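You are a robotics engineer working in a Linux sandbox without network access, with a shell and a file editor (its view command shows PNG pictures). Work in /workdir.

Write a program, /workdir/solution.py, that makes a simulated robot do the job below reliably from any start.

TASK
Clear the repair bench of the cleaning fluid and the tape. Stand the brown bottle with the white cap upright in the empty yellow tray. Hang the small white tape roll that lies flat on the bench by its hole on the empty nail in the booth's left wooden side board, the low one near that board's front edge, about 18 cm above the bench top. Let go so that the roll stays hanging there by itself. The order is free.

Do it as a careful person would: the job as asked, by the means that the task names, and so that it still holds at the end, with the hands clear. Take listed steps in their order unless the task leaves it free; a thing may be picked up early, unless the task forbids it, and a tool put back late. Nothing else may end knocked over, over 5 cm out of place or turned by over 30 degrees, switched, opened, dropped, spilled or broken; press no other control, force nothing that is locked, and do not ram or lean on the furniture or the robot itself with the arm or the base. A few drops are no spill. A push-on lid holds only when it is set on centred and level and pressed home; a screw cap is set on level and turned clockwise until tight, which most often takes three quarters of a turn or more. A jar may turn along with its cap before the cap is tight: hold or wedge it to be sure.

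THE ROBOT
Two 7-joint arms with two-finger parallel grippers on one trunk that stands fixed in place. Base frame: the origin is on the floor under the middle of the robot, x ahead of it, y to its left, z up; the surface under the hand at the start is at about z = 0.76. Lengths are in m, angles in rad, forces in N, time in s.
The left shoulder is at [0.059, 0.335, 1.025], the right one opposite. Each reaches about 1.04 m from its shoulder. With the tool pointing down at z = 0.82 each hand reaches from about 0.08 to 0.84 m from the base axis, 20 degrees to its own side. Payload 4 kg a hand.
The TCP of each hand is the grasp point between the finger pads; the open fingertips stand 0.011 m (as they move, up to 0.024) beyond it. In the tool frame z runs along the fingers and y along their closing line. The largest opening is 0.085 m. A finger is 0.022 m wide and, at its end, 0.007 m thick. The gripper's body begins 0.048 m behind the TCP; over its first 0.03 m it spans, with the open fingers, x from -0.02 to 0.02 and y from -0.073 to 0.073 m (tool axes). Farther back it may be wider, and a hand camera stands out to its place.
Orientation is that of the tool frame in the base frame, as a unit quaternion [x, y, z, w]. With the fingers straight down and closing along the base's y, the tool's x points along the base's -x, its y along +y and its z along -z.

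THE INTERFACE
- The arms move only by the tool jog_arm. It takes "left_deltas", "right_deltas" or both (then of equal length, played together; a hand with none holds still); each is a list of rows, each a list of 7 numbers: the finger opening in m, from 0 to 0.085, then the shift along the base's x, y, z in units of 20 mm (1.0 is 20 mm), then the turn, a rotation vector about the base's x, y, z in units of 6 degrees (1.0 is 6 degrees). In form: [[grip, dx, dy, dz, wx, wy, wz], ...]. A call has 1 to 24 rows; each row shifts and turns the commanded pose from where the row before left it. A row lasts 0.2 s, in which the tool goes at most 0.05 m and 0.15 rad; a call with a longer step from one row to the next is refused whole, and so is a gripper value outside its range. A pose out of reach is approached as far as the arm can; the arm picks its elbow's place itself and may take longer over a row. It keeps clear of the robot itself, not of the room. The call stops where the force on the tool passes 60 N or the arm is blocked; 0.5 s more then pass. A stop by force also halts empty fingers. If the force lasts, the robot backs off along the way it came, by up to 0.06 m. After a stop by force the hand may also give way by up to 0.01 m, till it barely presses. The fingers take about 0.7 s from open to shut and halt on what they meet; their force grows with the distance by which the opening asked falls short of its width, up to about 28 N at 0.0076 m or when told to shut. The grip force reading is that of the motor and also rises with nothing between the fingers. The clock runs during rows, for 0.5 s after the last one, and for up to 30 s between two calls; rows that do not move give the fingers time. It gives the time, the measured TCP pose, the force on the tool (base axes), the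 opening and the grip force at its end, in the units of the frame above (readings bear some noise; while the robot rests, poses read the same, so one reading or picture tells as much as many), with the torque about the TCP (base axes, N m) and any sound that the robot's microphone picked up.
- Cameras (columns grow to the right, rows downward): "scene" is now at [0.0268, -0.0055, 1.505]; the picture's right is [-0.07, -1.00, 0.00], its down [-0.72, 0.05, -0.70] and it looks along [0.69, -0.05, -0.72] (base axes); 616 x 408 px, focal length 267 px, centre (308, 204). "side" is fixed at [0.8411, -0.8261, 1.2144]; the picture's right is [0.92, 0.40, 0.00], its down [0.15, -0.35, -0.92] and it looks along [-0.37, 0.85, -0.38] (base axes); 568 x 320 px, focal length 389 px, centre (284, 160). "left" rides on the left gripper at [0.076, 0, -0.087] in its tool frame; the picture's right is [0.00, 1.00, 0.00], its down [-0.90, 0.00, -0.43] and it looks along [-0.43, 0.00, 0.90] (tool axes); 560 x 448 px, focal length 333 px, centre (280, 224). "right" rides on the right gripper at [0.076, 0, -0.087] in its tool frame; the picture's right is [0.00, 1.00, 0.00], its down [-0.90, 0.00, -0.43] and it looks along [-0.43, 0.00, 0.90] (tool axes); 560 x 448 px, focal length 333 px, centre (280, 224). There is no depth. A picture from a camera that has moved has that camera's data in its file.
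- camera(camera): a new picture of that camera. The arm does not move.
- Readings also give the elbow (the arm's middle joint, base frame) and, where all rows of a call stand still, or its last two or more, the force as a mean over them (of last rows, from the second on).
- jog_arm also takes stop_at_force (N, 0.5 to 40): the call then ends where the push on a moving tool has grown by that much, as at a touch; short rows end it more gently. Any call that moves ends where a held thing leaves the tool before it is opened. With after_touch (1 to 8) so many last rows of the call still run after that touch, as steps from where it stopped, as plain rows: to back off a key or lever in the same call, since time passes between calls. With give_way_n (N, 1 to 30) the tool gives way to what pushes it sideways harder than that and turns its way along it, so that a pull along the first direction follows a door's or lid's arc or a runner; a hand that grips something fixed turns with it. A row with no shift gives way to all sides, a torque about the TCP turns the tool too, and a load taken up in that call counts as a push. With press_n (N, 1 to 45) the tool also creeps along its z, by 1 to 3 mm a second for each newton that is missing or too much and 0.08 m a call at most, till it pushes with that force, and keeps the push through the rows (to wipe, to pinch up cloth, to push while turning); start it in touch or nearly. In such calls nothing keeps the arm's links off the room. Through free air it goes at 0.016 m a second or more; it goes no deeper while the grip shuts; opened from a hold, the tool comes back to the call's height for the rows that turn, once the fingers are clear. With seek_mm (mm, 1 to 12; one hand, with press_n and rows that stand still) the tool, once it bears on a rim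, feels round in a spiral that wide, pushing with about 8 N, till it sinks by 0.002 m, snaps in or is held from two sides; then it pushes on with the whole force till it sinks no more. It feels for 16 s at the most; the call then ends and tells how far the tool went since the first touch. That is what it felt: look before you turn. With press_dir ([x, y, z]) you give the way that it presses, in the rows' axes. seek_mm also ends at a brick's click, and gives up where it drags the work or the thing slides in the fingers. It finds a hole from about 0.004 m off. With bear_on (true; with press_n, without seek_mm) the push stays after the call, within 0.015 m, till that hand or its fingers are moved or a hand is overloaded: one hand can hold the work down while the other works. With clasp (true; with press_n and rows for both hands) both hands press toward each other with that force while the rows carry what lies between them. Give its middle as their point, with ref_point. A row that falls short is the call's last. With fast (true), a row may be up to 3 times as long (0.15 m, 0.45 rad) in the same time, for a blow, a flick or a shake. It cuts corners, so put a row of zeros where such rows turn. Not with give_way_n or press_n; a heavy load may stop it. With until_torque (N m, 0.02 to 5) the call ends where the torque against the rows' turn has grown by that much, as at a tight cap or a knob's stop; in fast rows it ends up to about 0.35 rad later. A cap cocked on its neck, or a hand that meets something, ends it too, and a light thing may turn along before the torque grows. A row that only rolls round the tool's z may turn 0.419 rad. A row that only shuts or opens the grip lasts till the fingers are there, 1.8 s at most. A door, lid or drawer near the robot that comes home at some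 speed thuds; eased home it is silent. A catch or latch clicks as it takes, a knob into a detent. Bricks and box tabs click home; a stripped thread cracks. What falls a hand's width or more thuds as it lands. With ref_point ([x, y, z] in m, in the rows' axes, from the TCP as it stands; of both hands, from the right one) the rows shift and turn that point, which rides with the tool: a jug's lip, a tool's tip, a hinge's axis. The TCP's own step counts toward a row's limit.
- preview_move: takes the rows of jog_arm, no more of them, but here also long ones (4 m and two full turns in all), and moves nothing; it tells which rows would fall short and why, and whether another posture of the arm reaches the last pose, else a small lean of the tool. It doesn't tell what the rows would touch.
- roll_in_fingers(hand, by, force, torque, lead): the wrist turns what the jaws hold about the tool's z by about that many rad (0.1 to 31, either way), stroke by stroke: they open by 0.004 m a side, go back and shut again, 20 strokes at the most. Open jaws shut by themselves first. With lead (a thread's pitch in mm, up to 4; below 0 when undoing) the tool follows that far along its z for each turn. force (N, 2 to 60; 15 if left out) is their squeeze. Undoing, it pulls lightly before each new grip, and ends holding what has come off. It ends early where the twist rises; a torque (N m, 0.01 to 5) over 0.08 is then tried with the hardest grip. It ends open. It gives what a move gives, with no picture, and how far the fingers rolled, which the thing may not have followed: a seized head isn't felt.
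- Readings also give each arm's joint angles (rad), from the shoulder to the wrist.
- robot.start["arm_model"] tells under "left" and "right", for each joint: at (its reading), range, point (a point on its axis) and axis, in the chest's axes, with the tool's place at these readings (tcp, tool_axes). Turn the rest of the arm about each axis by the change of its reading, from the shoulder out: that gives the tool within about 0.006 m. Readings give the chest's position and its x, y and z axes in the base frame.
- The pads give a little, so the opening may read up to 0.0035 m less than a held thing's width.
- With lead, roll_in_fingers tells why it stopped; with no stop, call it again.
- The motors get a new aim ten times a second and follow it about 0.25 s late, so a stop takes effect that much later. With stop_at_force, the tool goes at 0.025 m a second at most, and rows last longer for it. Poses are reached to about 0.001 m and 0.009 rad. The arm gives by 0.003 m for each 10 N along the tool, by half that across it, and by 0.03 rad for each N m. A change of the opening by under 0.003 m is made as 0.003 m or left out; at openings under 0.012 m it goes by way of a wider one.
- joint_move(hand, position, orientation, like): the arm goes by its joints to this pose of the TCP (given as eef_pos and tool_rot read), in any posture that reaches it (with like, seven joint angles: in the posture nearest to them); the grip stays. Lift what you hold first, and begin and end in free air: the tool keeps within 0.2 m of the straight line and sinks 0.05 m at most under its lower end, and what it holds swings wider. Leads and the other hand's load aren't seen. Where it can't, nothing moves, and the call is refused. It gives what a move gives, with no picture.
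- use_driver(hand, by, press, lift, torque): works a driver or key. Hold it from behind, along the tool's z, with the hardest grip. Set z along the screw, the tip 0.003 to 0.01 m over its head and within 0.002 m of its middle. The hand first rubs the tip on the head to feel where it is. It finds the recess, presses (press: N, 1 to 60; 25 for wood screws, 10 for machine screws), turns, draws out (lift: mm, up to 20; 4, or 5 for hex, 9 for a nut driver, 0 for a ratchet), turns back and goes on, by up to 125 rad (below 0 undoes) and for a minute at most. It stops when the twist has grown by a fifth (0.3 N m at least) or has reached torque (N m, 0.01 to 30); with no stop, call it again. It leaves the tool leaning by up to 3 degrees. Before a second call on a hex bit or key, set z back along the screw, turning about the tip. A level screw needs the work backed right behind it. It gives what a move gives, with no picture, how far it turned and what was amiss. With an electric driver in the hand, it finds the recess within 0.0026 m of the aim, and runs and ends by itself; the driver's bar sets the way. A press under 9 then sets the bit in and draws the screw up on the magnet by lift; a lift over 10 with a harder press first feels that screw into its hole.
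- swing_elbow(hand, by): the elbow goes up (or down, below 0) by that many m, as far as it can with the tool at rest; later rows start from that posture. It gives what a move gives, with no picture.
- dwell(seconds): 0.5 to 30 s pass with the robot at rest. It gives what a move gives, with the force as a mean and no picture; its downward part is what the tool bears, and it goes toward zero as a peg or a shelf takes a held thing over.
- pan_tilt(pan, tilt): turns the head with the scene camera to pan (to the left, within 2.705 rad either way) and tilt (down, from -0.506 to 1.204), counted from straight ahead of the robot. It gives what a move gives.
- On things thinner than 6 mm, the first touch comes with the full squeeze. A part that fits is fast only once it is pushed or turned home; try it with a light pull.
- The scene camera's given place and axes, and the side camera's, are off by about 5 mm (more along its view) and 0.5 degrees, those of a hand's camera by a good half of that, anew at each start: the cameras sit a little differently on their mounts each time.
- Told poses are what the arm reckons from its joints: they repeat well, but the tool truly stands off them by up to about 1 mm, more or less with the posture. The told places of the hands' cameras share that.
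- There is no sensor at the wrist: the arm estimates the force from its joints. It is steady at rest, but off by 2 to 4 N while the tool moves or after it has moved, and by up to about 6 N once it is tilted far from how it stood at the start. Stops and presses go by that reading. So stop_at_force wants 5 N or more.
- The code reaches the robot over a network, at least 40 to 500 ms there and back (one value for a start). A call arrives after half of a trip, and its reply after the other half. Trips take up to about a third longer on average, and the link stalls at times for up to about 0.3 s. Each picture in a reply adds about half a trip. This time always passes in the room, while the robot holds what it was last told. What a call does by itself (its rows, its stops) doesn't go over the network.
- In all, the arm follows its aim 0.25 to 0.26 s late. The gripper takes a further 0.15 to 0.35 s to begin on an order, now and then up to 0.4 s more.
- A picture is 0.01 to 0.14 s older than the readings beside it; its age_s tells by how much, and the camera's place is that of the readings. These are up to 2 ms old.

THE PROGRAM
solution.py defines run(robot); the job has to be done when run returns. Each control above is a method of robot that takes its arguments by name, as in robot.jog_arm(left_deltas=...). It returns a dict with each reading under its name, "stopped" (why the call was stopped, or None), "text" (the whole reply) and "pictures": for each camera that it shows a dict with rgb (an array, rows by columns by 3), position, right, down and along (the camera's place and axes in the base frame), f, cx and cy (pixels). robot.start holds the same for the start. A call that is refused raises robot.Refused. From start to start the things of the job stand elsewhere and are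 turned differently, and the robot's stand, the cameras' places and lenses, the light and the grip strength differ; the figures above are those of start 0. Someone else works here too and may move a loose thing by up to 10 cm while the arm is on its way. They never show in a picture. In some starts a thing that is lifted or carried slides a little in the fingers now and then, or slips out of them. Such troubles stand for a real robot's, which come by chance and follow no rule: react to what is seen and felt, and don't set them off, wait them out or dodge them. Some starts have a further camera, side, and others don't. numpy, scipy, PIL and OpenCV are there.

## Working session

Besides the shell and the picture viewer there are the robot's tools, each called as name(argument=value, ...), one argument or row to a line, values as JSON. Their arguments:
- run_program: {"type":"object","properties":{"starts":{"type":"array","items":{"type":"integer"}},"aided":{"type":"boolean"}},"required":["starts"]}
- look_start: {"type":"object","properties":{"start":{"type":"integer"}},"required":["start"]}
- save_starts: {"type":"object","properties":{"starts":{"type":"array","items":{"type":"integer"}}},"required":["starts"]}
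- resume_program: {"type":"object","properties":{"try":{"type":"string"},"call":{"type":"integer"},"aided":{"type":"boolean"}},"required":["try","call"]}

Start 0 reads:
time: 0.0
left_eef_pos: [0.5104, 0.186, 1.0492]
left_tool_rot: [0.0, 1.0, 0.0, 0.0]
left_contact_force: [0.0, 0.0, 0.0]
left_ft_torque: [0.0, 0.0, 0.0]
left_grip_width: 0.0852
left_grip_force: 0.0
left_joint angles: [-0.12, 0.487, -0.709, 1.328, 0.312, 1.438, 2.571]
left_elbow: [0.251, 0.36, 1.3979]
right_eef_pos: [0.4369, -0.1434, 1.0563]
right_tool_rot: [0.0, 1.0, 0.0, 0.0]
right_contact_force: [0.0, 0.0, 0.0]
right_ft_torque: [0.0, 0.0, 0.0]
right_grip_width: 0.0852
right_grip_force: 0.1
right_joint angles: [-0.052, 0.356, -0.728, 1.487, 0.239, 1.391, 2.454]
right_elbow: [0.2022, -0.344, 1.4211]
chest position: [0.0, -0.0001, 1.0248]
chest axes: [[1.0, 0.0, 0.0], [0.0, 1.0, 0.0], [0.0, 0.0, 1.0]]
head pan, tilt: [-0.066, 0.803]
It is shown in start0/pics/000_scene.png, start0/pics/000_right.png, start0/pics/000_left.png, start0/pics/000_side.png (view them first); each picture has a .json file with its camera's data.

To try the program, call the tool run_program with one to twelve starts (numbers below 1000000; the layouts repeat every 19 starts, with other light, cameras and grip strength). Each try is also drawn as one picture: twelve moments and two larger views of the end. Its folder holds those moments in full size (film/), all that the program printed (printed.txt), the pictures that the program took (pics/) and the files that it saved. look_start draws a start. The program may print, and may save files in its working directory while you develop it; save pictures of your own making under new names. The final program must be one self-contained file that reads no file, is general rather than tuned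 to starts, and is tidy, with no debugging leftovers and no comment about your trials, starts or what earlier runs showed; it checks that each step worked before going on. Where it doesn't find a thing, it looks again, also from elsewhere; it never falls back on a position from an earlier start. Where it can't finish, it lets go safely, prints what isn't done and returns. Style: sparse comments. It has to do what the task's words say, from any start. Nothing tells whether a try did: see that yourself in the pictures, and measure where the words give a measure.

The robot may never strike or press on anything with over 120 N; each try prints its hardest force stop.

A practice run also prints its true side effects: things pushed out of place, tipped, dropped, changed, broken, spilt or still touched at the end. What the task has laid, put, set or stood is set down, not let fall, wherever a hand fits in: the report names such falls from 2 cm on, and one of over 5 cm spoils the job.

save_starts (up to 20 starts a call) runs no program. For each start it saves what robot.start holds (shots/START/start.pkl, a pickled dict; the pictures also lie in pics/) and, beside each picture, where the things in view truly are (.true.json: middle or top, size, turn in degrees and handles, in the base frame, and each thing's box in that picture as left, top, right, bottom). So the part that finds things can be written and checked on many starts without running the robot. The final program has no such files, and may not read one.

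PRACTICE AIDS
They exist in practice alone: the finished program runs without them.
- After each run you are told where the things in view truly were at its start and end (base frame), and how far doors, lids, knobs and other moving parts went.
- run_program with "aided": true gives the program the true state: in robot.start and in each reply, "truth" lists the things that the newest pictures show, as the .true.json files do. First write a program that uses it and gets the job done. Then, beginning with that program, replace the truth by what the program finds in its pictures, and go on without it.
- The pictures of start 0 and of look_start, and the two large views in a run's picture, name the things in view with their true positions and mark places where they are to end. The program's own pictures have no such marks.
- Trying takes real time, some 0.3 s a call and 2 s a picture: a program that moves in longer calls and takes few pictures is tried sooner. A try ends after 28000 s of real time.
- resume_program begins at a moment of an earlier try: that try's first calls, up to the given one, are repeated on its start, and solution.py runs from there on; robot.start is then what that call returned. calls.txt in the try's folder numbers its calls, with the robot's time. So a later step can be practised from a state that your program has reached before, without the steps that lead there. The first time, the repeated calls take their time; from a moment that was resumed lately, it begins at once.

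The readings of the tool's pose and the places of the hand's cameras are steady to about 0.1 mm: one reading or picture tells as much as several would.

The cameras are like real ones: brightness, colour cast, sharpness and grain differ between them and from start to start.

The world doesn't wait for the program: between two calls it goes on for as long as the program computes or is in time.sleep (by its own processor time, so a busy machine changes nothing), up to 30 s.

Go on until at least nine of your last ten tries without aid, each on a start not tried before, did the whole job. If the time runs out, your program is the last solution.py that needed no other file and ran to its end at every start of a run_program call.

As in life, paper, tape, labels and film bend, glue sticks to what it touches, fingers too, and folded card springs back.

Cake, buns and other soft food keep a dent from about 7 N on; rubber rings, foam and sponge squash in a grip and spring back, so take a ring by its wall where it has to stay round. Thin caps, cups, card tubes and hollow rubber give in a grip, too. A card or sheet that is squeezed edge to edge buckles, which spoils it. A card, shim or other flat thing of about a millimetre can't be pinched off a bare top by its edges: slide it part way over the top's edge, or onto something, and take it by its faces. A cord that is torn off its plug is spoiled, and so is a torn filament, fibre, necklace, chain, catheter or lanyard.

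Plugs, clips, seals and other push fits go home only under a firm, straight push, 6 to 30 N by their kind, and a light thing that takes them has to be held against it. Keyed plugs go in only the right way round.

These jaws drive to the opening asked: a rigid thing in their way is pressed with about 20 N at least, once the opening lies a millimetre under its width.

```bash
cd /workdir; ls -laR . | head -50; cat start0/pics/*.json; nproc; python3 -c "import cv2,scipy,numpy,sys;print(cv2.__version__,scipy.__version__,numpy.__version__,sys.version)"
```

```text
.:
total 16
drwxr-xr-x  4 agent agent 4096 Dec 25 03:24 .
drwxr-xr-x 22 root  root  4096 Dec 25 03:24 ..
drwxr-xr-x  2 agent agent 4096 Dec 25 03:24 pics
drwxr-xr-x  3 agent agent 4096 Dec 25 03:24 start0

./pics:
total 8
drwxr-xr-x 2 agent agent 4096 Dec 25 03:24 .
drwxr-xr-x 4 agent agent 4096 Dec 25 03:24 ..

./start0:
total 12
drwxr-xr-x 3 agent agent 4096 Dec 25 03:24 .
drwxr-xr-x 4 agent agent 4096 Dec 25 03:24 ..
drwxr-xr-x 2 agent agent 4096 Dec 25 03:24 pics

./start0/pics:
total 1396
drwxr-xr-x 2 agent agent   4096 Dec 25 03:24 .
drwxr-xr-x 3 agent agent   4096 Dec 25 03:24 ..
-rw-r--r-- 1 agent agent    191 Jan  1  1970 000_left.json
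-rw-r--r-- 1 agent agent 374253 Jan  1  1970 000_left.png
-rw-r--r-- 1 agent agent    194 Jan  1  1970 000_right.json
-rw-r--r-- 1 agent agent 340550 Jan  1  1970 000_right.png
-rw-r--r-- 1 agent agent    199 Jan  1  1970 000_scene.json
-rw-r--r-- 1 agent agent 370801 Jan  1  1970 000_scene.png
-rw-r--r-- 1 agent agent    198 Jan  1  1970 000_side.json
-rw-r--r-- 1 agent agent 308243 Jan  1  1970 000_side.png
{"position": [0.4344, 0.1852, 1.1359], "right": [-0.0006, 1.0, -0.0003], "down": [0.902, 0.0007, 0.4318], "along": [0.4318, 0.0, -0.902], "f": 332.6, "cx": 280.0, "cy": 224.0, "age_s": 0.128}{"position": [0.3603, -0.1437, 1.1431], "right": [-0.0, 1.0, -0.0002], "down": [0.9021, 0.0001, 0.4315], "along": [0.4315, -0.0002, -0.9021], "f": 332.6, "cx": 280.0, "cy": 224.0, "age_s": 0.12}{"position": [0.0268, -0.0055, 1.505], "right": [-0.0655, -0.9979, 0.0], "down": [-0.7172, 0.0471, -0.6952], "along": [0.6937, -0.0455, -0.7188], "f": 267.1, "cx": 308.0, "cy": 204.0, "age_s": 0.121}{"position": [0.8411, -0.8261, 1.2144], "right": [0.9176, 0.3975, 0.0], "down": [0.1515, -0.3498, -0.9245], "along": [-0.3675, 0.8483, -0.3812], "f": 389.2, "cx": 284.0, "cy": 160.0, "age_s": 0.103}2
4.12.0 1.16.1 2.3.5 3.13.15 (main, Aug  5 2026, 12:25:43) [GCC 15.3.0]
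```

View /workdir/start0/pics/000_scene.png

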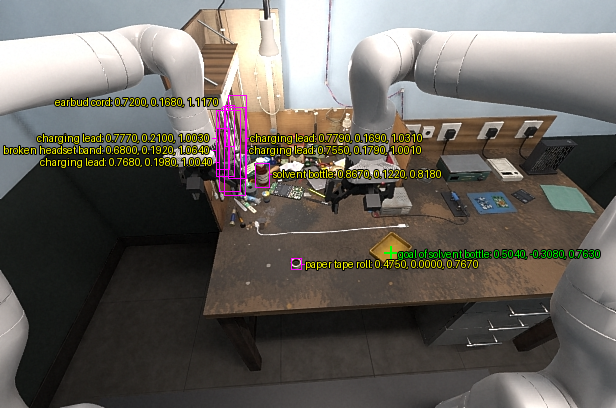

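View /workdir/start0/pics/000_right.png

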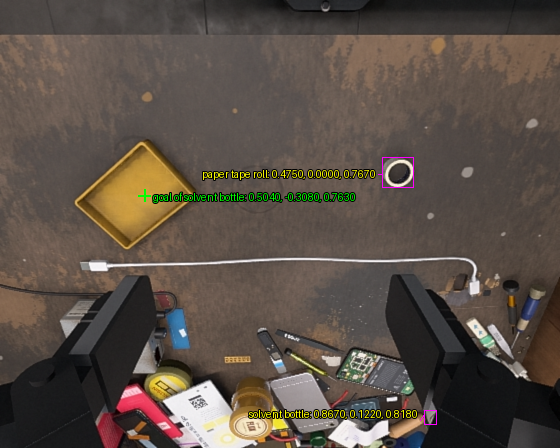

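View /workdir/start0/pics/000_left.png

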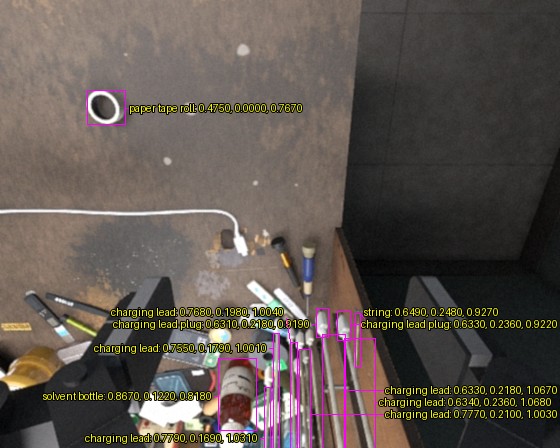

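View /workdir/start0/pics/000_side.png

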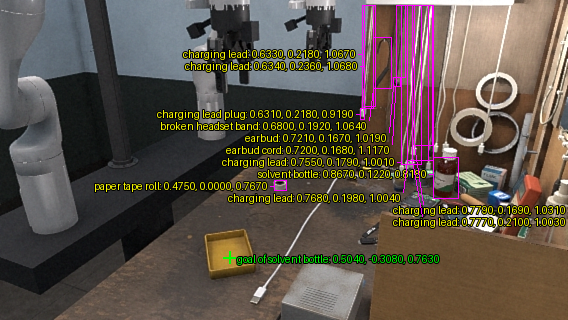

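save_starts(
  starts=[0,1,2,3,4,5,6,7,8,9,10,11,12,13,14,15,16,17,18],
)

```text
shots/0: start.pkl, pics/000_scene.true.json, pics/000_right.true.json, pics/000_left.true.json, pics/000_side.true.json
shots/1: start.pkl, pics/000_scene.true.json, pics/000_right.true.json, pics/000_left.true.json, pics/000_side.true.json
shots/2: start.pkl, pics/000_scene.true.json, pics/000_right.true.json, pics/000_left.true.json, pics/000_side.true.json
shots/3: start.pkl, pics/000_scene.true.json, pics/000_right.true.json, pics/000_left.true.json, pics/000_side.true.json
shots/4: start.pkl, pics/000_scene.true.json, pics/000_right.true.json, pics/000_left.true.json, pics/000_side.true.json
shots/5: start.pkl, pics/000_scene.true.json, pics/000_right.true.json, pics/000_left.true.json, pics/000_side.true.json
shots/6: start.pkl, pics/000_scene.true.json, pics/000_right.true.json, pics/000_left.true.json, pics/000_side.true.json
shots/7: start.pkl, pics/000_scene.true.json, pics/000_right.true.json, pics/000_left.true.json, pics/000_side.true.json
shots/8: start.pkl, pics/000_scene.true.json, pics/000_right.true.json, pics/000_left.true.json, pics/000_side.true.json
shots/9: start.pkl, pics/000_scene.true.json, pics/000_right.true.json, pics/000_left.true.json, pics/000_side.true.json
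shots/10: start.pkl, pics/000_scene.true.json, pics/000_right.true.json, pics/000_left.true.json, pics/000_side.true.json
shots/11: start.pkl, pics/000_scene.true.json, pics/000_right.true.json, pics/000_left.true.json, pics/000_side.true.json
shots/12: start.pkl, pics/000_scene.true.json, pics/000_right.true.json, pics/000_left.true.json, pics/000_side.true.json
shots/13: start.pkl, pics/000_scene.true.json, pics/000_right.true.json, pics/000_left.true.json, pics/000_side.true.json
shots/14: start.pkl, pics/000_scene.true.json, pics/000_right.true.json, pics/000_left.true.json, pics/000_side.true.json
shots/15: start.pkl, pics/000_scene.true.json, pics/000_right.true.json, pics/000_left.true.json, pics/000_side.true.json
shots/16: start.pkl, pics/000_scene.true.json, pics/000_right.true.json, pics/000_left.true.json, pics/000_side.true.json
shots/17: start.pkl, pics/000_scene.true.json, pics/000_right.true.json, pics/000_left.true.json, pics/000_side.true.json
shots/18: start.pkl, pics/000_scene.true.json, pics/000_right.true.json, pics/000_left.true.json, pics/000_side.true.json
```

```bash
cd /workdir; ls -R . | head -80
```

```text
.:
pics
shots
start0

./pics:

./shots:
0
1
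10
11
12
13
14
15
16
17
18
2
3
4
5
6
7
8
9

./shots/0:
pics
start.pkl

./shots/0/pics:
000_left.json
000_left.png
000_left.true.json
000_right.json
000_right.png
000_right.true.json
000_scene.json
000_scene.png
000_scene.true.json
000_side.json
000_side.png
000_side.true.json

./shots/1:
pics
start.pkl

./shots/1/pics:
000_left.json
000_left.png
000_left.true.json
000_right.json
000_right.png
000_right.true.json
000_scene.json
000_scene.png
000_scene.true.json
000_side.json
000_side.png
000_side.true.json

./shots/10:
pics
start.pkl

./shots/10/pics:
000_left.json
000_left.png
000_left.true.json
000_right.json
000_right.png
000_right.true.json
000_scene.json
000_scene.png
000_scene.true.json
000_side.json
000_side.png
```

```bash
cd /workdir; cat shots/0/pics/000_scene.true.json; echo; cat shots/0/pics/000_side.true.json; python3 -c "
import pickle
s=pickle.load(open('shots/0/start.pkl','rb'))
for k,v in s.items():
    if k!='pictures': print(k,repr(v))
for k,v in s['pictures'].items(): print(k,{a:(b if a!='rgb' else b.shape) for a,b in v.items()})
"
```

```text
{"time_s": 0.0, "things": [{"name": "solvent bottle", "centre": [0.867, 0.122, 0.818], "size": [0.048, 0.048, 0.116], "yaw": -90.0, "tilt": 0, "foot_top_z": [0.76, 0.876], "box": [255, 163, 269, 187]}, {"name": "yellow parts tray", "top": [0.504, -0.308, 0.763], "size": [0.108, 0.072], "yaw": 128.0}, {"name": "paper tape roll", "centre": [0.475, 0.0, 0.767], "size": [0.032, 0.032, 0.014], "yaw": -90.0, "tilt": 0, "foot_top_z": [0.76, 0.774], "box": [291, 258, 301, 269]}, {"name": "paper tape roll nail", "top": [0.691, 0.235, 0.936], "size": [0.008, 0.022], "yaw": 0.0}, {"name": "charging lead", "centre": [0.633, 0.218, 1.067], "corners": [[0.636, 0.218, 1.199], [0.636, 0.218, 1.199], [0.63, 0.218, 0.953], [0.63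, 0.218, 0.953]], "top_z": 1.199}, {"name": "charging lead", "centre": [0.634, 0.236, 1.068], "corners": [[0.636, 0.236, 1.199], [0.636, 0.236, 1.199], [0.632, 0.236, 0.946], [0.632, 0.236, 0.946]], "top_z": 1.199}, {"name": "broken headset band", "centre": [0.68, 0.192, 1.064], "size": [0.011, 0.041, 0.128], "yaw": -90.0, "tilt": 0, "foot_top_z": [1.0, 1.128], "box": [216, 128, 229, 169]}, {"name": "charging lead plug", "centre": [0.631, 0.218, 0.919], "size": [0.031, 0.01, 0.006], "yaw": 0.0, "tilt": 91, "foot_top_z": [0.904, 0.935]}, {"name": "charging lead plug", "centre": [0.633, 0.236, 0.922], "size": [0.031, 0.01, 0.006], "yaw": 3.0, "tilt": 90, "foot_top_z": [0.906, 0.937]}, {"name": "string", "centre": [0.649, 0.248, 0.927], "corners": [[0.681, 0.248, 0.933], [0.681, 0.248, 0.933], [0.617, 0.248, 0.921], [0.617, 0.248, 0.921]], "top_z": 0.933}, {"name": "earbud", "centre": [0.721, 0.167, 1.019], "size": [0.012, 0.012, 0.021], "yaw": 117.0, "tilt": 95, "foot_top_z": [1.012, 1.026]}, {"name": "earbud cord", "centre": [0.72, 0.168, 1.117], "corners": [[0.72, 0.168, 1.108], [0.719, 0.17, 1.035], [0.719, 0.17, 1.035], [0.72, 0.168, 1.108]], "top_z": 1.199, "box": [225, 105, 234, 146]}, {"name": "charging lead", "centre": [0.755, 0.179, 1.001], "corners": [[0.759, 0.179, 0.938], [0.759, 0.179, 0.938], [0.753, 0.18, 0.839], [0.752, 0.178, 1.037]], "top_z": 1.199, "box": [224, 107, 245, 195]}, {"name": "charging lead", "centre": [0.768, 0.198, 1.004], "corners": [[0.771, 0.198, 0.915], [0.771, 0.198, 0.915], [0.766, 0.198, 0.986], [0.766, 0.198, 0.986]], "top_z": 1.199, "box": [219, 110, 240, 191]}, {"name": "charging lead", "centre": [0.779, 0.169, 1.031], "corners": [[0.782, 0.169, 0.954], [0.782, 0.17, 0.873], [0.777, 0.168, 1.009], [0.778, 0.168, 1.199]], "top_z": 1.199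, "box": [228, 95, 246, 178]}, {"name": "charging lead", "centre": [0.777, 0.21, 1.003], "corners": [[0.781, 0.211, 0.807], [0.781, 0.211, 0.807], [0.775, 0.21, 0.977], [0.775, 0.21, 0.986]], "top_z": 1.199, "box": [216, 110, 234, 176]}]}
{"time_s": 0.0, "things": [{"name": "solvent bottle", "centre": [0.867, 0.122, 0.818], "size": [0.048, 0.048, 0.116], "yaw": -90.0, "tilt": 0, "foot_top_z": [0.76, 0.876], "box": [433, 157, 458, 198]}, {"name": "yellow parts tray", "top": [0.504, -0.308, 0.763], "size": [0.108, 0.072], "yaw": 128.0}, {"name": "paper tape roll", "centre": [0.475, 0.0, 0.767], "size": [0.032, 0.032, 0.014], "yaw": -90.0, "tilt": 0, "foot_top_z": [0.76, 0.774], "box": [274, 180, 286, 190]}, {"name": "paper tape roll nail", "top": [0.691, 0.235, 0.936], "size": [0.008, 0.022], "yaw": 0.0}, {"name": "charging lead", "centre": [0.633, 0.218, 1.067], "corners": [[0.636, 0.218, 1.199], [0.636, 0.218, 1.199], [0.63, 0.218, 0.953], [0.63, 0.218, 0.953]], "top_z": 1.199, "box": [362, 5, 373, 108]}, {"name": "charging lead", "centre": [0.634, 0.236, 1.068], "corners": [[0.636, 0.236, 1.199], [0.636, 0.236, 1.199], [0.632, 0.236, 0.946], [0.632, 0.236, 0.946]], "top_z": 1.199, "box": [364, 5, 375, 106]}, {"name": "broken headset band", "centre": [0.68, 0.192, 1.064], "size": [0.011, 0.041, 0.128], "yaw": -90.0, "tilt": 0, "foot_top_z": [1.0, 1.128], "box": [373, 37, 391, 88]}, {"name": "charging lead plug", "centre": [0.631, 0.218, 0.919], "size": [0.031, 0.01, 0.006], "yaw": 0.0, "tilt": 91, "foot_top_z": [0.904, 0.935], "box": [360, 108, 364, 119]}, {"name": "charging lead plug", "centre": [0.633, 0.236, 0.922], "size": [0.031, 0.01, 0.006], "yaw": 3.0, "tilt": 90, "foot_top_z": [0.906, 0.937]}, {"name": "string", "centre": [0.649, 0.248, 0.927], "corners": [[0.681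, 0.248, 0.933], [0.681, 0.248, 0.933], [0.617, 0.248, 0.921], [0.617, 0.248, 0.921]], "top_z": 0.933}, {"name": "earbud", "centre": [0.721, 0.167, 1.019], "size": [0.012, 0.012, 0.021], "yaw": 117.0, "tilt": 95, "foot_top_z": [1.012, 1.026], "box": [393, 77, 400, 86]}, {"name": "earbud cord", "centre": [0.72, 0.168, 1.117], "corners": [[0.72, 0.168, 1.108], [0.719, 0.17, 1.035], [0.719, 0.17, 1.035], [0.72, 0.168, 1.108]], "top_z": 1.199, "box": [396, 5, 405, 77]}, {"name": "charging lead", "centre": [0.755, 0.179, 1.001], "corners": [[0.759, 0.179, 0.938], [0.759, 0.179, 0.938], [0.753, 0.18, 0.839], [0.752, 0.178, 1.037]], "top_z": 1.199, "box": [401, 5, 421, 164]}, {"name": "charging lead", "centre": [0.768, 0.198, 1.004], "corners": [[0.771, 0.198, 0.915], [0.771, 0.198, 0.915], [0.766, 0.198, 0.986], [0.766, 0.198, 0.986]], "top_z": 1.199, "box": [407, 5, 428, 160]}, {"name": "charging lead", "centre": [0.779, 0.169, 1.031], "corners": [[0.782, 0.169, 0.954], [0.782, 0.17, 0.873], [0.777, 0.168, 1.009], [0.778, 0.168, 1.199]], "top_z": 1.199, "box": [414, 5, 432, 145]}, {"name": "charging lead", "centre": [0.777, 0.21, 1.003], "corners": [[0.781, 0.211, 0.807], [0.781, 0.211, 0.807], [0.775, 0.21, 0.977], [0.775, 0.21, 0.986]], "top_z": 1.199, "box": [412, 5, 433, 160]}]}stopped None
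text 'time: 0.0\nleft_eef_pos: [0.5104, 0.186, 1.0492]\nleft_tool_rot: [0.0, 1.0, 0.0, 0.0]\nleft_contact_force: [0.0, 0.0, 0.0]\nleft_ft_torque: [0.0, 0.0, 0.0]\nleft_grip_width: 0.0852\nleft_grip_force: 0.0\nleft_joint angles: [-0.12, 0.487, -0.709, 1.328, 0.312, 1.438, 2.571]\nleft_elbow: [0.251, 0.36, 1.3979]\nright_eef_pos: [0.4369, -0.1434, 1.0563]\nright_tool_rot: [0.0, 1.0, 0.0, 0.0]\nright_contact_force: [0.0, 0.0, 0.0]\nright_ft_torque: [0.0, 0.0, 0.0]\nright_grip_width: 0.0852\nright_grip_force: 0.1\nright_joint angles: [-0.052, 0.356, -0.728, 1.487, 0.239, 1.391, 2.454]\nright_elbow: [0.2022, -0.344, 1.4211]\nchest position: [0.0, -0.0001, 1.0248]\nchest axes: [[1.0, 0.0, 0.0], [0.0, 1.0, 0.0], [0.0, 0.0, 1.0]]\nhead pan, tilt: [-0.066, 0.803]'
time 0.0
left_eef_pos [0.5104, 0.186, 1.0492]
left_tool_rot [0.0, 1.0, 0.0, 0.0]
left_contact_force [0.0, 0.0, 0.0]
left_ft_torque [0.0, 0.0, 0.0]
left_grip_width 0.0852
left_grip_force 0.0
left_joint angles [-0.12, 0.487, -0.709, 1.328, 0.312, 1.438, 2.571]
left_elbow [0.251, 0.36, 1.3979]
right_eef_pos [0.4369, -0.1434, 1.0563]
right_tool_rot [0.0, 1.0, 0.0, 0.0]
right_contact_force [0.0, 0.0, 0.0]
right_ft_torque [0.0, 0.0, 0.0]
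right_grip_width 0.0852
right_grip_force 0.1
right_joint angles [-0.052, 0.356, -0.728, 1.487, 0.239, 1.391, 2.454]
right_elbow [0.2022, -0.344, 1.4211]
chest position [0.0, -0.0001, 1.0248]
chest axes [[1.0, 0.0, 0.0], [0.0, 1.0, 0.0], [0.0, 0.0, 1.0]]
head pan, tilt [-0.066, 0.803]
arm_model {'left': {'at': [-0.1199, 0.48747, -0.70808, 1.32732, 0.31172, 1.43763, 2.57174], 'range': [[-3.05433, 3.05433], [-2.19911, 2.19911], [-3.05433, 3.05433], [0.03491, 2.53073], [-3.05433, 3.05433], [-2.04204, 2.04204], [-3.05433, 3.05433]], 'point': [[0.06, 0.33, -0.1284], [0.0594, 0.3353, 0.0], [0.1564, 0.3535, 0.1859], [0.2512, 0.36, 0.3737], [0.4221, 0.2432, 0.348], [0.5103, 0.1864, 0.334], [0.5103, 0.1861, 0.1666]], 'axis': [[0.0, 0.0, -1.0], [-0.1197, 0.9928, 0.0], [0.4651, 0.0561, 0.8835], [0.4795, 0.8229, -0.3046], [0.8343, -0.5352, -0.1324], [0.5399, 0.8418, -0.0006], [0.0, -0.0008, -1.0]], 'slides': [False, False, False, False, False, False, False], 'tcp': [0.5103, 0.186, 0.0245], 'tool_axes': [[-1.0, 0.0004, 0.0], [0.0004, 1.0, -0.0008], [0.0, -0.0008, -1.0]]}, 'right': {'at': [-0.05271, 0.35552, -0.72833, 1.48632, 0.23841, 1.39033, 2.45341], 'range': [[-3.05433, 3.05433], [-2.19911, 2.19911], [-3.05433, 3.05433], [0.03491, 2.53073], [-3.05433, 3.05433], [-2.04204, 2.04204], [-3.05433, 3.05433]], 'point': [[0.06, -0.33, -0.1284], [0.0597, -0.3354, 0.0], [0.1325, -0.3456, 0.1972], [0.2019, -0.3445, 0.3959], [0.3567, -0.2095, 0.3599], [0.4371, -0.1432, 0.3409], [0.4371, -0.1432, 0.1734]], 'axis': [[0.0, 0.0, 1.0], [0.0527, 0.9986, 0.0], [-0.3476, 0.0183, -0.9375], [-0.5838, 0.7782, 0.2317], [-0.7605, -0.624, 0.1797], [-0.6344, 0.773, -0.0007], [-0.0002, 0.0008, 1.0]], 'slides': [False, False, False, False, False, False, False], 'tcp': [0.4371, -0.1433, 0.0314], 'tool_axes': [[-1.0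, 0.0008, -0.0002], [0.0008, 1.0, -0.0008], [0.0002, -0.0008, -1.0]]}}
scene {'position': array([ 0.0268, -0.0055,  1.505 ]), 'right': array([-0.0655, -0.9979,  0.    ]), 'down': array([-0.7172,  0.0471, -0.6952]), 'along': array([ 0.6937, -0.0455, -0.7188]), 'f': 267.1, 'cx': 308.0, 'cy': 204.0, 'age_s': 0.121, 'rgb': (408, 616, 3)}
right {'position': array([ 0.3603, -0.1437,  1.1431]), 'right': array([-0.e+00,  1.e+00, -2.e-04]), 'down': array([9.021e-01, 1.000e-04, 4.315e-01]), 'along': array([ 4.315e-01, -2.000e-04, -9.021e-01]), 'f': 332.6, 'cx': 280.0, 'cy': 224.0, 'age_s': 0.12, 'rgb': (448, 560, 3)}
left {'position': array([0.4344, 0.1852, 1.1359]), 'right': array([-6.e-04,  1.e+00, -3.e-04]), 'down': array([9.020e-01, 7.000e-04, 4.318e-01]), 'along': array([ 0.4318,  0.    , -0.902 ]), 'f': 332.6, 'cx': 280.0, 'cy': 224.0, 'age_s': 0.128, 'rgb': (448, 560, 3)}
side {'position': array([ 0.8411, -0.8261,  1.2144]), 'right': array([0.9176, 0.3975, 0.    ]), 'down': array([ 0.1515, -0.3498, -0.9245]), 'along': array([-0.3675,  0.8483, -0.3812]), 'f': 389.2, 'cx': 284.0, 'cy': 160.0, 'age_s': 0.103, 'rgb': (320, 568, 3)}
```

```bash
cd /workdir; python3 -c "
import json,pickle,glob
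for i in range(19):
    d={}
    for f in glob.glob(f'shots/{i}/pics/*.true.json'):
        j=json.load(open(f))
        for t in (j if isinstance(j,list) else j.get('things',j)):
            if isinstance(t,dict): d[t.get('name')]=t
    s=pickle.load(open(f'shots/{i}/start.pkl','rb'))
    print(i, list(s['pictures']), s['left_eef_pos'], s['right_eef_pos'])
    for k in d:
        if 'bottle' in k or 'tape' in k or 'headset' in k: print('   ',{a:b for a,b in d[k].items() if a!='box'})
"
```

```text
0 ['scene', 'right', 'left', 'side'] [0.5104, 0.186, 1.0492] [0.4369, -0.1434, 1.0563]
    {'name': 'solvent bottle', 'centre': [0.867, 0.122, 0.818], 'size': [0.048, 0.048, 0.116], 'yaw': -90.0, 'tilt': 0, 'foot_top_z': [0.76, 0.876]}
    {'name': 'paper tape roll', 'centre': [0.475, 0.0, 0.767], 'size': [0.032, 0.032, 0.014], 'yaw': -90.0, 'tilt': 0, 'foot_top_z': [0.76, 0.774]}
    {'name': 'paper tape roll nail', 'top': [0.691, 0.235, 0.936], 'size': [0.008, 0.022], 'yaw': 0.0}
    {'name': 'broken headset band', 'centre': [0.68, 0.192, 1.064], 'size': [0.011, 0.041, 0.128], 'yaw': -90.0, 'tilt': 0, 'foot_top_z': [1.0, 1.128]}
1 ['scene', 'right', 'left', 'side'] [0.4261, 0.1728, 1.0678] [0.5102, -0.1872, 1.0376]
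    {'name': 'solvent bottle', 'centre': [0.67, 0.078, 0.818], 'size': [0.048, 0.048, 0.116], 'yaw': -72.0, 'tilt': 0, 'foot_top_z': [0.76, 0.876]}
    {'name': 'paper tape roll', 'centre': [0.475, 0.0, 0.767], 'size': [0.032, 0.032, 0.014], 'yaw': -90.0, 'tilt': 0, 'foot_top_z': [0.76, 0.774]}
    {'name': 'paper tape roll nail', 'top': [0.691, 0.235, 0.936], 'size': [0.008, 0.022], 'yaw': 0.0}
    {'name': 'broken headset band', 'centre': [0.68, 0.192, 1.064], 'size': [0.011, 0.041, 0.128], 'yaw': -90.0, 'tilt': 0, 'foot_top_z': [1.0, 1.128]}
    {'name': 'solvent bottle cap', 'centre': [0.67, 0.078, 0.869], 'size': [0.029, 0.029, 0.02], 'yaw': -72.0, 'tilt': 0, 'foot_top_z': [0.859, 0.879]}
2 ['scene', 'right', 'left', 'side'] [0.4864, 0.2428, 1.0702] [0.4865, -0.2417, 1.0669]
    {'name': 'solvent bottle', 'centre': [0.917, 0.072, 0.818], 'size': [0.048, 0.048, 0.116], 'yaw': -90.0, 'tilt': 0, 'foot_top_z': [0.76, 0.876]}
    {'name': 'paper tape roll', 'centre': [0.525, -0.05, 0.767], 'size': [0.032, 0.032, 0.014], 'yaw': -90.0, 'tilt': 0, 'foot_top_z': [0.76, 0.774]}
    {'name': 'paper tape roll nail', 'top': [0.741, 0.185, 0.936], 'size': [0.008, 0.022], 'yaw': 0.0}
    {'name': 'broken headset band', 'centre': [0.73, 0.142, 1.064], 'size': [0.011, 0.041, 0.128], 'yaw': -90.0, 'tilt': 0, 'foot_top_z': [1.0, 1.128]}
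3 ['scene', 'right', 'left', 'side'] [0.4216, 0.1826, 1.1054] [0.4373, -0.1424, 1.0915]
    {'name': 'solvent bottle', 'centre': [0.867, 0.122, 0.818], 'size': [0.048, 0.048, 0.116], 'yaw': -90.0, 'tilt': 0, 'foot_top_z': [0.76, 0.876]}
    {'name': 'paper tape roll', 'centre': [0.475, 0.0, 0.767], 'size': [0.032, 0.032, 0.014], 'yaw': -90.0, 'tilt': 0, 'foot_top_z': [0.76, 0.774]}
    {'name': 'paper tape roll nail', 'top': [0.691, 0.235, 0.936], 'size': [0.008, 0.022], 'yaw': 0.0}
    {'name': 'broken headset band', 'centre': [0.68, 0.192, 1.064], 'size': [0.011, 0.041, 0.128], 'yaw': -90.0, 'tilt': 0, 'foot_top_z': [1.0, 1.128]}
4 ['scene', 'right', 'left', 'side'] [0.397, 0.2318, 1.121] [0.4514, -0.0859, 1.0359]
    {'name': 'solvent bottle', 'centre': [0.68, 0.094, 0.818], 'size': [0.048, 0.048, 0.116], 'yaw': -19.0, 'tilt': 0, 'foot_top_z': [0.76, 0.876]}
    {'name': 'paper tape roll', 'centre': [0.475, 0.05, 0.767], 'size': [0.032, 0.032, 0.014], 'yaw': -90.0, 'tilt': 0, 'foot_top_z': [0.76, 0.774]}
    {'name': 'paper tape roll nail', 'top': [0.691, 0.285, 0.936], 'size': [0.008, 0.022], 'yaw': 0.0}
    {'name': 'broken headset band', 'centre': [0.68, 0.242, 1.064], 'size': [0.011, 0.041, 0.128], 'yaw': -90.0, 'tilt': 0, 'foot_top_z': [1.0, 1.128]}
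    {'name': 'solvent bottle cap', 'centre': [0.68, 0.094, 0.869], 'size': [0.029, 0.029, 0.02], 'yaw': -19.0, 'tilt': 0, 'foot_top_z': [0.859, 0.879]}
5 ['scene', 'right', 'left', 'side'] [0.4128, 0.2028, 1.1225] [0.4169, -0.1944, 1.0715]
    {'name': 'solvent bottle', 'centre': [0.741, -0.01, 0.818], 'size': [0.048, 0.048, 0.116], 'yaw': 161.0, 'tilt': 0, 'foot_top_z': [0.76, 0.876]}
    {'name': 'paper tape roll', 'centre': [0.525, -0.05, 0.767], 'size': [0.032, 0.032, 0.014], 'yaw': -90.0, 'tilt': 0, 'foot_top_z': [0.76, 0.774]}
    {'name': 'paper tape roll nail', 'top': [0.741, 0.185, 0.936], 'size': [0.008, 0.022], 'yaw': 0.0}
    {'name': 'broken headset band', 'centre': [0.73, 0.142, 1.064], 'size': [0.011, 0.041, 0.128], 'yaw': -90.0, 'tilt': 0, 'foot_top_z': [1.0, 1.128]}
    {'name': 'solvent bottle cap', 'centre': [0.741, -0.01, 0.869], 'size': [0.029, 0.029, 0.02], 'yaw': 161.0, 'tilt': 0, 'foot_top_z': [0.859, 0.879]}
6 ['scene', 'right', 'left', 'side'] [0.4111, 0.2056, 1.1306] [0.4369, -0.1427, 1.1191]
    {'name': 'solvent bottle', 'centre': [0.867, 0.122, 0.818], 'size': [0.048, 0.048, 0.116], 'yaw': -90.0, 'tilt': 0, 'foot_top_z': [0.76, 0.876]}
    {'name': 'paper tape roll', 'centre': [0.475, 0.0, 0.767], 'size': [0.032, 0.032, 0.014], 'yaw': -90.0, 'tilt': 0, 'foot_top_z': [0.76, 0.774]}
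    {'name': 'paper tape roll nail', 'top': [0.691, 0.235, 0.936], 'size': [0.008, 0.022], 'yaw': 0.0}
    {'name': 'broken headset band', 'centre': [0.68, 0.192, 1.064], 'size': [0.011, 0.041, 0.128], 'yaw': -90.0, 'tilt': 0, 'foot_top_z': [1.0, 1.128]}
7 ['scene', 'right', 'left', 'side'] [0.4419, 0.1259, 1.1112] [0.4777, -0.2598, 1.0428]
    {'name': 'solvent bottle', 'centre': [0.711, -0.024, 0.818], 'size': [0.048, 0.048, 0.116], 'yaw': 36.0, 'tilt': 0, 'foot_top_z': [0.76, 0.876]}
    {'name': 'paper tape roll', 'centre': [0.475, -0.05, 0.767], 'size': [0.032, 0.032, 0.014], 'yaw': -90.0, 'tilt': 0, 'foot_top_z': [0.76, 0.774]}
    {'name': 'paper tape roll nail', 'top': [0.691, 0.185, 0.936], 'size': [0.008, 0.022], 'yaw': 0.0}
    {'name': 'broken headset band', 'centre': [0.68, 0.142, 1.064], 'size': [0.011, 0.041, 0.128], 'yaw': -90.0, 'tilt': 0, 'foot_top_z': [1.0, 1.128]}
8 ['scene', 'right', 'left', 'side'] [0.4066, 0.2146, 1.0994] [0.438, -0.1409, 1.0757]
    {'name': 'solvent bottle', 'centre': [0.817, 0.122, 0.818], 'size': [0.048, 0.048, 0.116], 'yaw': -90.0, 'tilt': 0, 'foot_top_z': [0.76, 0.876]}
    {'name': 'paper tape roll', 'centre': [0.425, 0.0, 0.767], 'size': [0.032, 0.032, 0.014], 'yaw': -90.0, 'tilt': 0, 'foot_top_z': [0.76, 0.774]}
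    {'name': 'paper tape roll nail', 'top': [0.641, 0.235, 0.936], 'size': [0.008, 0.022], 'yaw': 0.0}
    {'name': 'broken headset band', 'centre': [0.63, 0.192, 1.064], 'size': [0.011, 0.041, 0.128], 'yaw': -90.0, 'tilt': 0, 'foot_top_z': [1.0, 1.128]}
9 ['scene', 'right', 'left', 'side'] [0.4522, 0.3001, 1.1088] [0.4409, -0.1301, 1.0786]
    {'name': 'solvent bottle', 'centre': [0.767, 0.122, 0.818], 'size': [0.048, 0.048, 0.116], 'yaw': -90.0, 'tilt': 0, 'foot_top_z': [0.76, 0.876]}
    {'name': 'paper tape roll', 'centre': [0.375, 0.0, 0.767], 'size': [0.032, 0.032, 0.014], 'yaw': -90.0, 'tilt': 0, 'foot_top_z': [0.76, 0.774]}
    {'name': 'paper tape roll nail', 'top': [0.591, 0.235, 0.936], 'size': [0.008, 0.022], 'yaw': 0.0}
    {'name': 'broken headset band', 'centre': [0.58, 0.192, 1.064], 'size': [0.011, 0.041, 0.128], 'yaw': -90.0, 'tilt': 0, 'foot_top_z': [1.0, 1.128]}
10 ['scene', 'right', 'left', 'side'] [0.4677, 0.2772, 1.0864] [0.4525, -0.0811, 1.0273]
    {'name': 'solvent bottle', 'centre': [0.867, 0.172, 0.818], 'size': [0.048, 0.048, 0.116], 'yaw': -90.0, 'tilt': 0, 'foot_top_z': [0.76, 0.876]}
    {'name': 'paper tape roll', 'centre': [0.475, 0.05, 0.767], 'size': [0.032, 0.032, 0.014], 'yaw': -90.0, 'tilt': 0, 'foot_top_z': [0.76, 0.774]}
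    {'name': 'paper tape roll nail', 'top': [0.691, 0.285, 0.936], 'size': [0.008, 0.022], 'yaw': 0.0}
    {'name': 'broken headset band', 'centre': [0.68, 0.242, 1.064], 'size': [0.011, 0.041, 0.128], 'yaw': -90.0, 'tilt': 0, 'foot_top_z': [1.0, 1.128]}
11 ['scene', 'right', 'left', 'side'] [0.4261, 0.173, 1.1278] [0.4322, -0.1567, 1.0527]
    {'name': 'solvent bottle', 'centre': [0.701, 0.027, 0.818], 'size': [0.048, 0.048, 0.116], 'yaw': -140.0, 'tilt': 0, 'foot_top_z': [0.76, 0.876]}
    {'name': 'paper tape roll', 'centre': [0.475, -0.05, 0.767], 'size': [0.032, 0.032, 0.014], 'yaw': -90.0, 'tilt': 0, 'foot_top_z': [0.76, 0.774]}
    {'name': 'paper tape roll nail', 'top': [0.691, 0.185, 0.936], 'size': [0.008, 0.022], 'yaw': 0.0}
    {'name': 'broken headset band', 'centre': [0.68, 0.142, 1.064], 'size': [0.011, 0.041, 0.128], 'yaw': -90.0, 'tilt': 0, 'foot_top_z': [1.0, 1.128]}
12 ['scene', 'right', 'left', 'side'] [0.4286, 0.1668, 1.1301] [0.4336, -0.1533, 1.1152]
    {'name': 'solvent bottle', 'centre': [0.675, 0.035, 0.818], 'size': [0.048, 0.048, 0.116], 'yaw': -125.0, 'tilt': 0, 'foot_top_z': [0.76, 0.876]}
    {'name': 'paper tape roll', 'centre': [0.475, 0.0, 0.767], 'size': [0.032, 0.032, 0.014], 'yaw': -90.0, 'tilt': 0, 'foot_top_z': [0.76, 0.774]}
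    {'name': 'paper tape roll nail', 'top': [0.691, 0.235, 0.936], 'size': [0.008, 0.022], 'yaw': 0.0}
    {'name': 'broken headset band', 'centre': [0.68, 0.192, 1.064], 'size': [0.011, 0.041, 0.128], 'yaw': -90.0, 'tilt': 0, 'foot_top_z': [1.0, 1.128]}
13 ['scene', 'right', 'left', 'side'] [0.4279, 0.17, 1.0916] [0.4459, -0.1114, 1.0957]
    {'name': 'solvent bottle', 'centre': [0.668, 0.088, 0.818], 'size': [0.048, 0.048, 0.116], 'yaw': -11.0, 'tilt': 0, 'foot_top_z': [0.76, 0.876]}
    {'name': 'paper tape roll', 'centre': [0.475, 0.0, 0.767], 'size': [0.032, 0.032, 0.014], 'yaw': -90.0, 'tilt': 0, 'foot_top_z': [0.76, 0.774]}
    {'name': 'paper tape roll nail', 'top': [0.691, 0.235, 0.936], 'size': [0.008, 0.022], 'yaw': 0.0}
    {'name': 'broken headset band', 'centre': [0.68, 0.192, 1.064], 'size': [0.011, 0.041, 0.128], 'yaw': -90.0, 'tilt': 0, 'foot_top_z': [1.0, 1.128]}
    {'name': 'solvent bottle cap', 'centre': [0.668, 0.088, 0.869], 'size': [0.029, 0.029, 0.02], 'yaw': -11.0, 'tilt': 0, 'foot_top_z': [0.859, 0.879]}
14 ['scene', 'right', 'left', 'side'] [0.4056, 0.217, 1.0884] [0.4302, -0.1618, 1.1326]
    {'name': 'solvent bottle', 'centre': [0.867, 0.122, 0.818], 'size': [0.048, 0.048, 0.116], 'yaw': -90.0, 'tilt': 0, 'foot_top_z': [0.76, 0.876]}
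    {'name': 'paper tape roll', 'centre': [0.475, 0.0, 0.767], 'size': [0.032, 0.032, 0.014], 'yaw': -90.0, 'tilt': 0, 'foot_top_z': [0.76, 0.774]}
    {'name': 'paper tape roll nail', 'top': [0.691, 0.235, 0.936], 'size': [0.008, 0.022], 'yaw': 0.0}
    {'name': 'broken headset band', 'centre': [0.68, 0.192, 1.064], 'size': [0.011, 0.041, 0.128], 'yaw': -90.0, 'tilt': 0, 'foot_top_z': [1.0, 1.128]}
15 ['scene', 'right', 'left', 'side'] [0.5093, 0.1898, 1.038] [0.5054, -0.1988, 1.0516]
    {'name': 'solvent bottle', 'centre': [0.685, 0.07, 0.818], 'size': [0.048, 0.048, 0.116], 'yaw': -99.0, 'tilt': 0, 'foot_top_z': [0.76, 0.876]}
    {'name': 'paper tape roll', 'centre': [0.475, 0.0, 0.767], 'size': [0.032, 0.032, 0.014], 'yaw': -90.0, 'tilt': 0, 'foot_top_z': [0.76, 0.774]}
    {'name': 'paper tape roll nail', 'top': [0.691, 0.235, 0.936], 'size': [0.008, 0.022], 'yaw': 0.0}
    {'name': 'broken headset band', 'centre': [0.68, 0.192, 1.064], 'size': [0.011, 0.041, 0.128], 'yaw': -90.0, 'tilt': 0, 'foot_top_z': [1.0, 1.128]}
    {'name': 'solvent bottle cap', 'centre': [0.685, 0.07, 0.869], 'size': [0.029, 0.029, 0.02], 'yaw': -99.0, 'tilt': 0, 'foot_top_z': [0.859, 0.879]}
16 ['scene', 'right', 'left', 'side'] [0.415, 0.1985, 1.1026] [0.4145, -0.1993, 1.111]
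    {'name': 'solvent bottle', 'centre': [0.867, 0.072, 0.818], 'size': [0.048, 0.048, 0.116], 'yaw': -90.0, 'tilt': 0, 'foot_top_z': [0.76, 0.876]}
    {'name': 'paper tape roll', 'centre': [0.475, -0.05, 0.767], 'size': [0.032, 0.032, 0.014], 'yaw': -90.0, 'tilt': 0, 'foot_top_z': [0.76, 0.774]}
    {'name': 'paper tape roll nail', 'top': [0.691, 0.185, 0.936], 'size': [0.008, 0.022], 'yaw': 0.0}
    {'name': 'broken headset band', 'centre': [0.68, 0.142, 1.064], 'size': [0.011, 0.041, 0.128], 'yaw': -90.0, 'tilt': 0, 'foot_top_z': [1.0, 1.128]}
17 ['scene', 'right', 'left', 'side'] [0.4044, 0.2192, 1.1345] [0.4421, -0.126, 1.0432]
    {'name': 'solvent bottle', 'centre': [0.676, 0.015, 0.818], 'size': [0.048, 0.048, 0.116], 'yaw': 161.0, 'tilt': 0, 'foot_top_z': [0.76, 0.876]}
    {'name': 'paper tape roll', 'centre': [0.425, 0.0, 0.767], 'size': [0.032, 0.032, 0.014], 'yaw': -90.0, 'tilt': 0, 'foot_top_z': [0.76, 0.774]}
    {'name': 'paper tape roll nail', 'top': [0.641, 0.235, 0.936], 'size': [0.008, 0.022], 'yaw': 0.0}
    {'name': 'broken headset band', 'centre': [0.63, 0.192, 1.064], 'size': [0.011, 0.041, 0.128], 'yaw': -90.0, 'tilt': 0, 'foot_top_z': [1.0, 1.128]}
    {'name': 'solvent bottle cap', 'centre': [0.676, 0.015, 0.869], 'size': [0.029, 0.029, 0.02], 'yaw': 161.0, 'tilt': 0, 'foot_top_z': [0.859, 0.879]}
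18 ['scene', 'right', 'left', 'side'] [0.4965, 0.2204, 1.053] [0.4379, -0.1395, 1.1065]
    {'name': 'solvent bottle', 'centre': [0.671, 0.033, 0.818], 'size': [0.048, 0.048, 0.116], 'yaw': -167.0, 'tilt': 0, 'foot_top_z': [0.76, 0.876]}
    {'name': 'paper tape roll', 'centre': [0.475, 0.0, 0.767], 'size': [0.032, 0.032, 0.014], 'yaw': -90.0, 'tilt': 0, 'foot_top_z': [0.76, 0.774]}
    {'name': 'paper tape roll nail', 'top': [0.691, 0.235, 0.936], 'size': [0.008, 0.022], 'yaw': 0.0}
    {'name': 'broken headset band', 'centre': [0.68, 0.192, 1.064], 'size': [0.011, 0.041, 0.128], 'yaw': -90.0, 'tilt': 0, 'foot_top_z': [1.0, 1.128]}
```

```bash
cd /workdir; mkdir -p v; python3 -c "
import json,pickle,glob,cv2,numpy as np
for i in range(19):
    d={}
    for f in glob.glob(f'shots/{i}/pics/*.true.json'):
        j=json.load(open(f))
        for t in j['things']: d[t.get('name')]=t
    print(i,d.get('yellow parts tray'), [k for k in d if k not in ('yellow parts tray','solvent bottle','paper tape roll','paper tape roll nail','charging lead','broken headset band','charging lead plug','string','earbud','earbud cord')])
s=pickle.load(open('shots/0/start.pkl','rb'))
cv2.imwrite('v/a.png',cv2.resize(s['pictures']['side']['rgb'][:,300:,::-1],None,fx=4,fy=4,interpolation=cv2.INTER_CUBIC))
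cv2.imwrite('v/b.png',cv2.resize(s['pictures']['scene']['rgb'][40:330,150:480,::-1],None,fx=4,fy=4,interpolation=cv2.INTER_CUBIC))
"
```

```text
0 {'name': 'yellow parts tray', 'top': [0.504, -0.308, 0.763], 'size': [0.108, 0.072], 'yaw': 128.0} []
1 {'name': 'yellow parts tray', 'top': [0.717, -0.218, 0.763], 'size': [0.108, 0.072], 'yaw': -177.0} ['data cable', 'solvent bottle cap', 'sim tray']
2 {'name': 'yellow parts tray', 'top': [0.544, -0.207, 0.763], 'size': [0.108, 0.072], 'yaw': 64.0} ['parts tray']
3 {'name': 'yellow parts tray', 'top': [0.518, -0.095, 0.763], 'size': [0.108, 0.072], 'yaw': -168.0} ['parts tray']
4 {'name': 'yellow parts tray', 'top': [0.519, -0.056, 0.763], 'size': [0.108, 0.072], 'yaw': -171.0} ['parts tray', 'data cable', 'solvent bottle cap']
5 {'name': 'yellow parts tray', 'top': [0.767, -0.268, 0.763], 'size': [0.108, 0.072], 'yaw': -177.0} ['data cable', 'solvent bottle cap']
6 {'name': 'yellow parts tray', 'top': [0.482, -0.265, 0.763], 'size': [0.108, 0.072], 'yaw': 165.0} ['parts tray']
7 {'name': 'yellow parts tray', 'top': [0.524, -0.303, 0.763], 'size': [0.108, 0.072], 'yaw': -54.0} ['parts tray', 'data cable']
8 {'name': 'yellow parts tray', 'top': [0.462, -0.111, 0.763], 'size': [0.108, 0.072], 'yaw': -150.0} ['parts tray']
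9 {'name': 'yellow parts tray', 'top': [0.575, -0.116, 0.763], 'size': [0.108, 0.072], 'yaw': -89.0} []
10 {'name': 'yellow parts tray', 'top': [0.529, -0.207, 0.763], 'size': [0.108, 0.072], 'yaw': -64.0} ['parts tray', 'data cable']
11 {'name': 'yellow parts tray', 'top': [0.717, -0.268, 0.763], 'size': [0.108, 0.072], 'yaw': -177.0} ['data cable']
12 {'name': 'yellow parts tray', 'top': [0.717, -0.218, 0.763], 'size': [0.108, 0.072], 'yaw': -177.0} []
13 {'name': 'yellow parts tray', 'top': [0.521, -0.207, 0.763], 'size': [0.108, 0.072], 'yaw': -38.0} ['solvent bottle cap', 'parts tray']
14 {'name': 'yellow parts tray', 'top': [0.491, -0.191, 0.763], 'size': [0.108, 0.072], 'yaw': 38.0} ['parts tray']
15 {'name': 'yellow parts tray', 'top': [0.717, -0.218, 0.763], 'size': [0.108, 0.072], 'yaw': -177.0} ['solvent bottle cap']
16 {'name': 'yellow parts tray', 'top': [0.514, -0.277, 0.763], 'size': [0.108, 0.072], 'yaw': -164.0} ['parts tray']
17 {'name': 'yellow parts tray', 'top': [0.667, -0.218, 0.763], 'size': [0.108, 0.072], 'yaw': -177.0} ['data cable', 'solvent bottle cap']
18 {'name': 'yellow parts tray', 'top': [0.484, -0.26, 0.763], 'size': [0.108, 0.072], 'yaw': -21.0} []
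```

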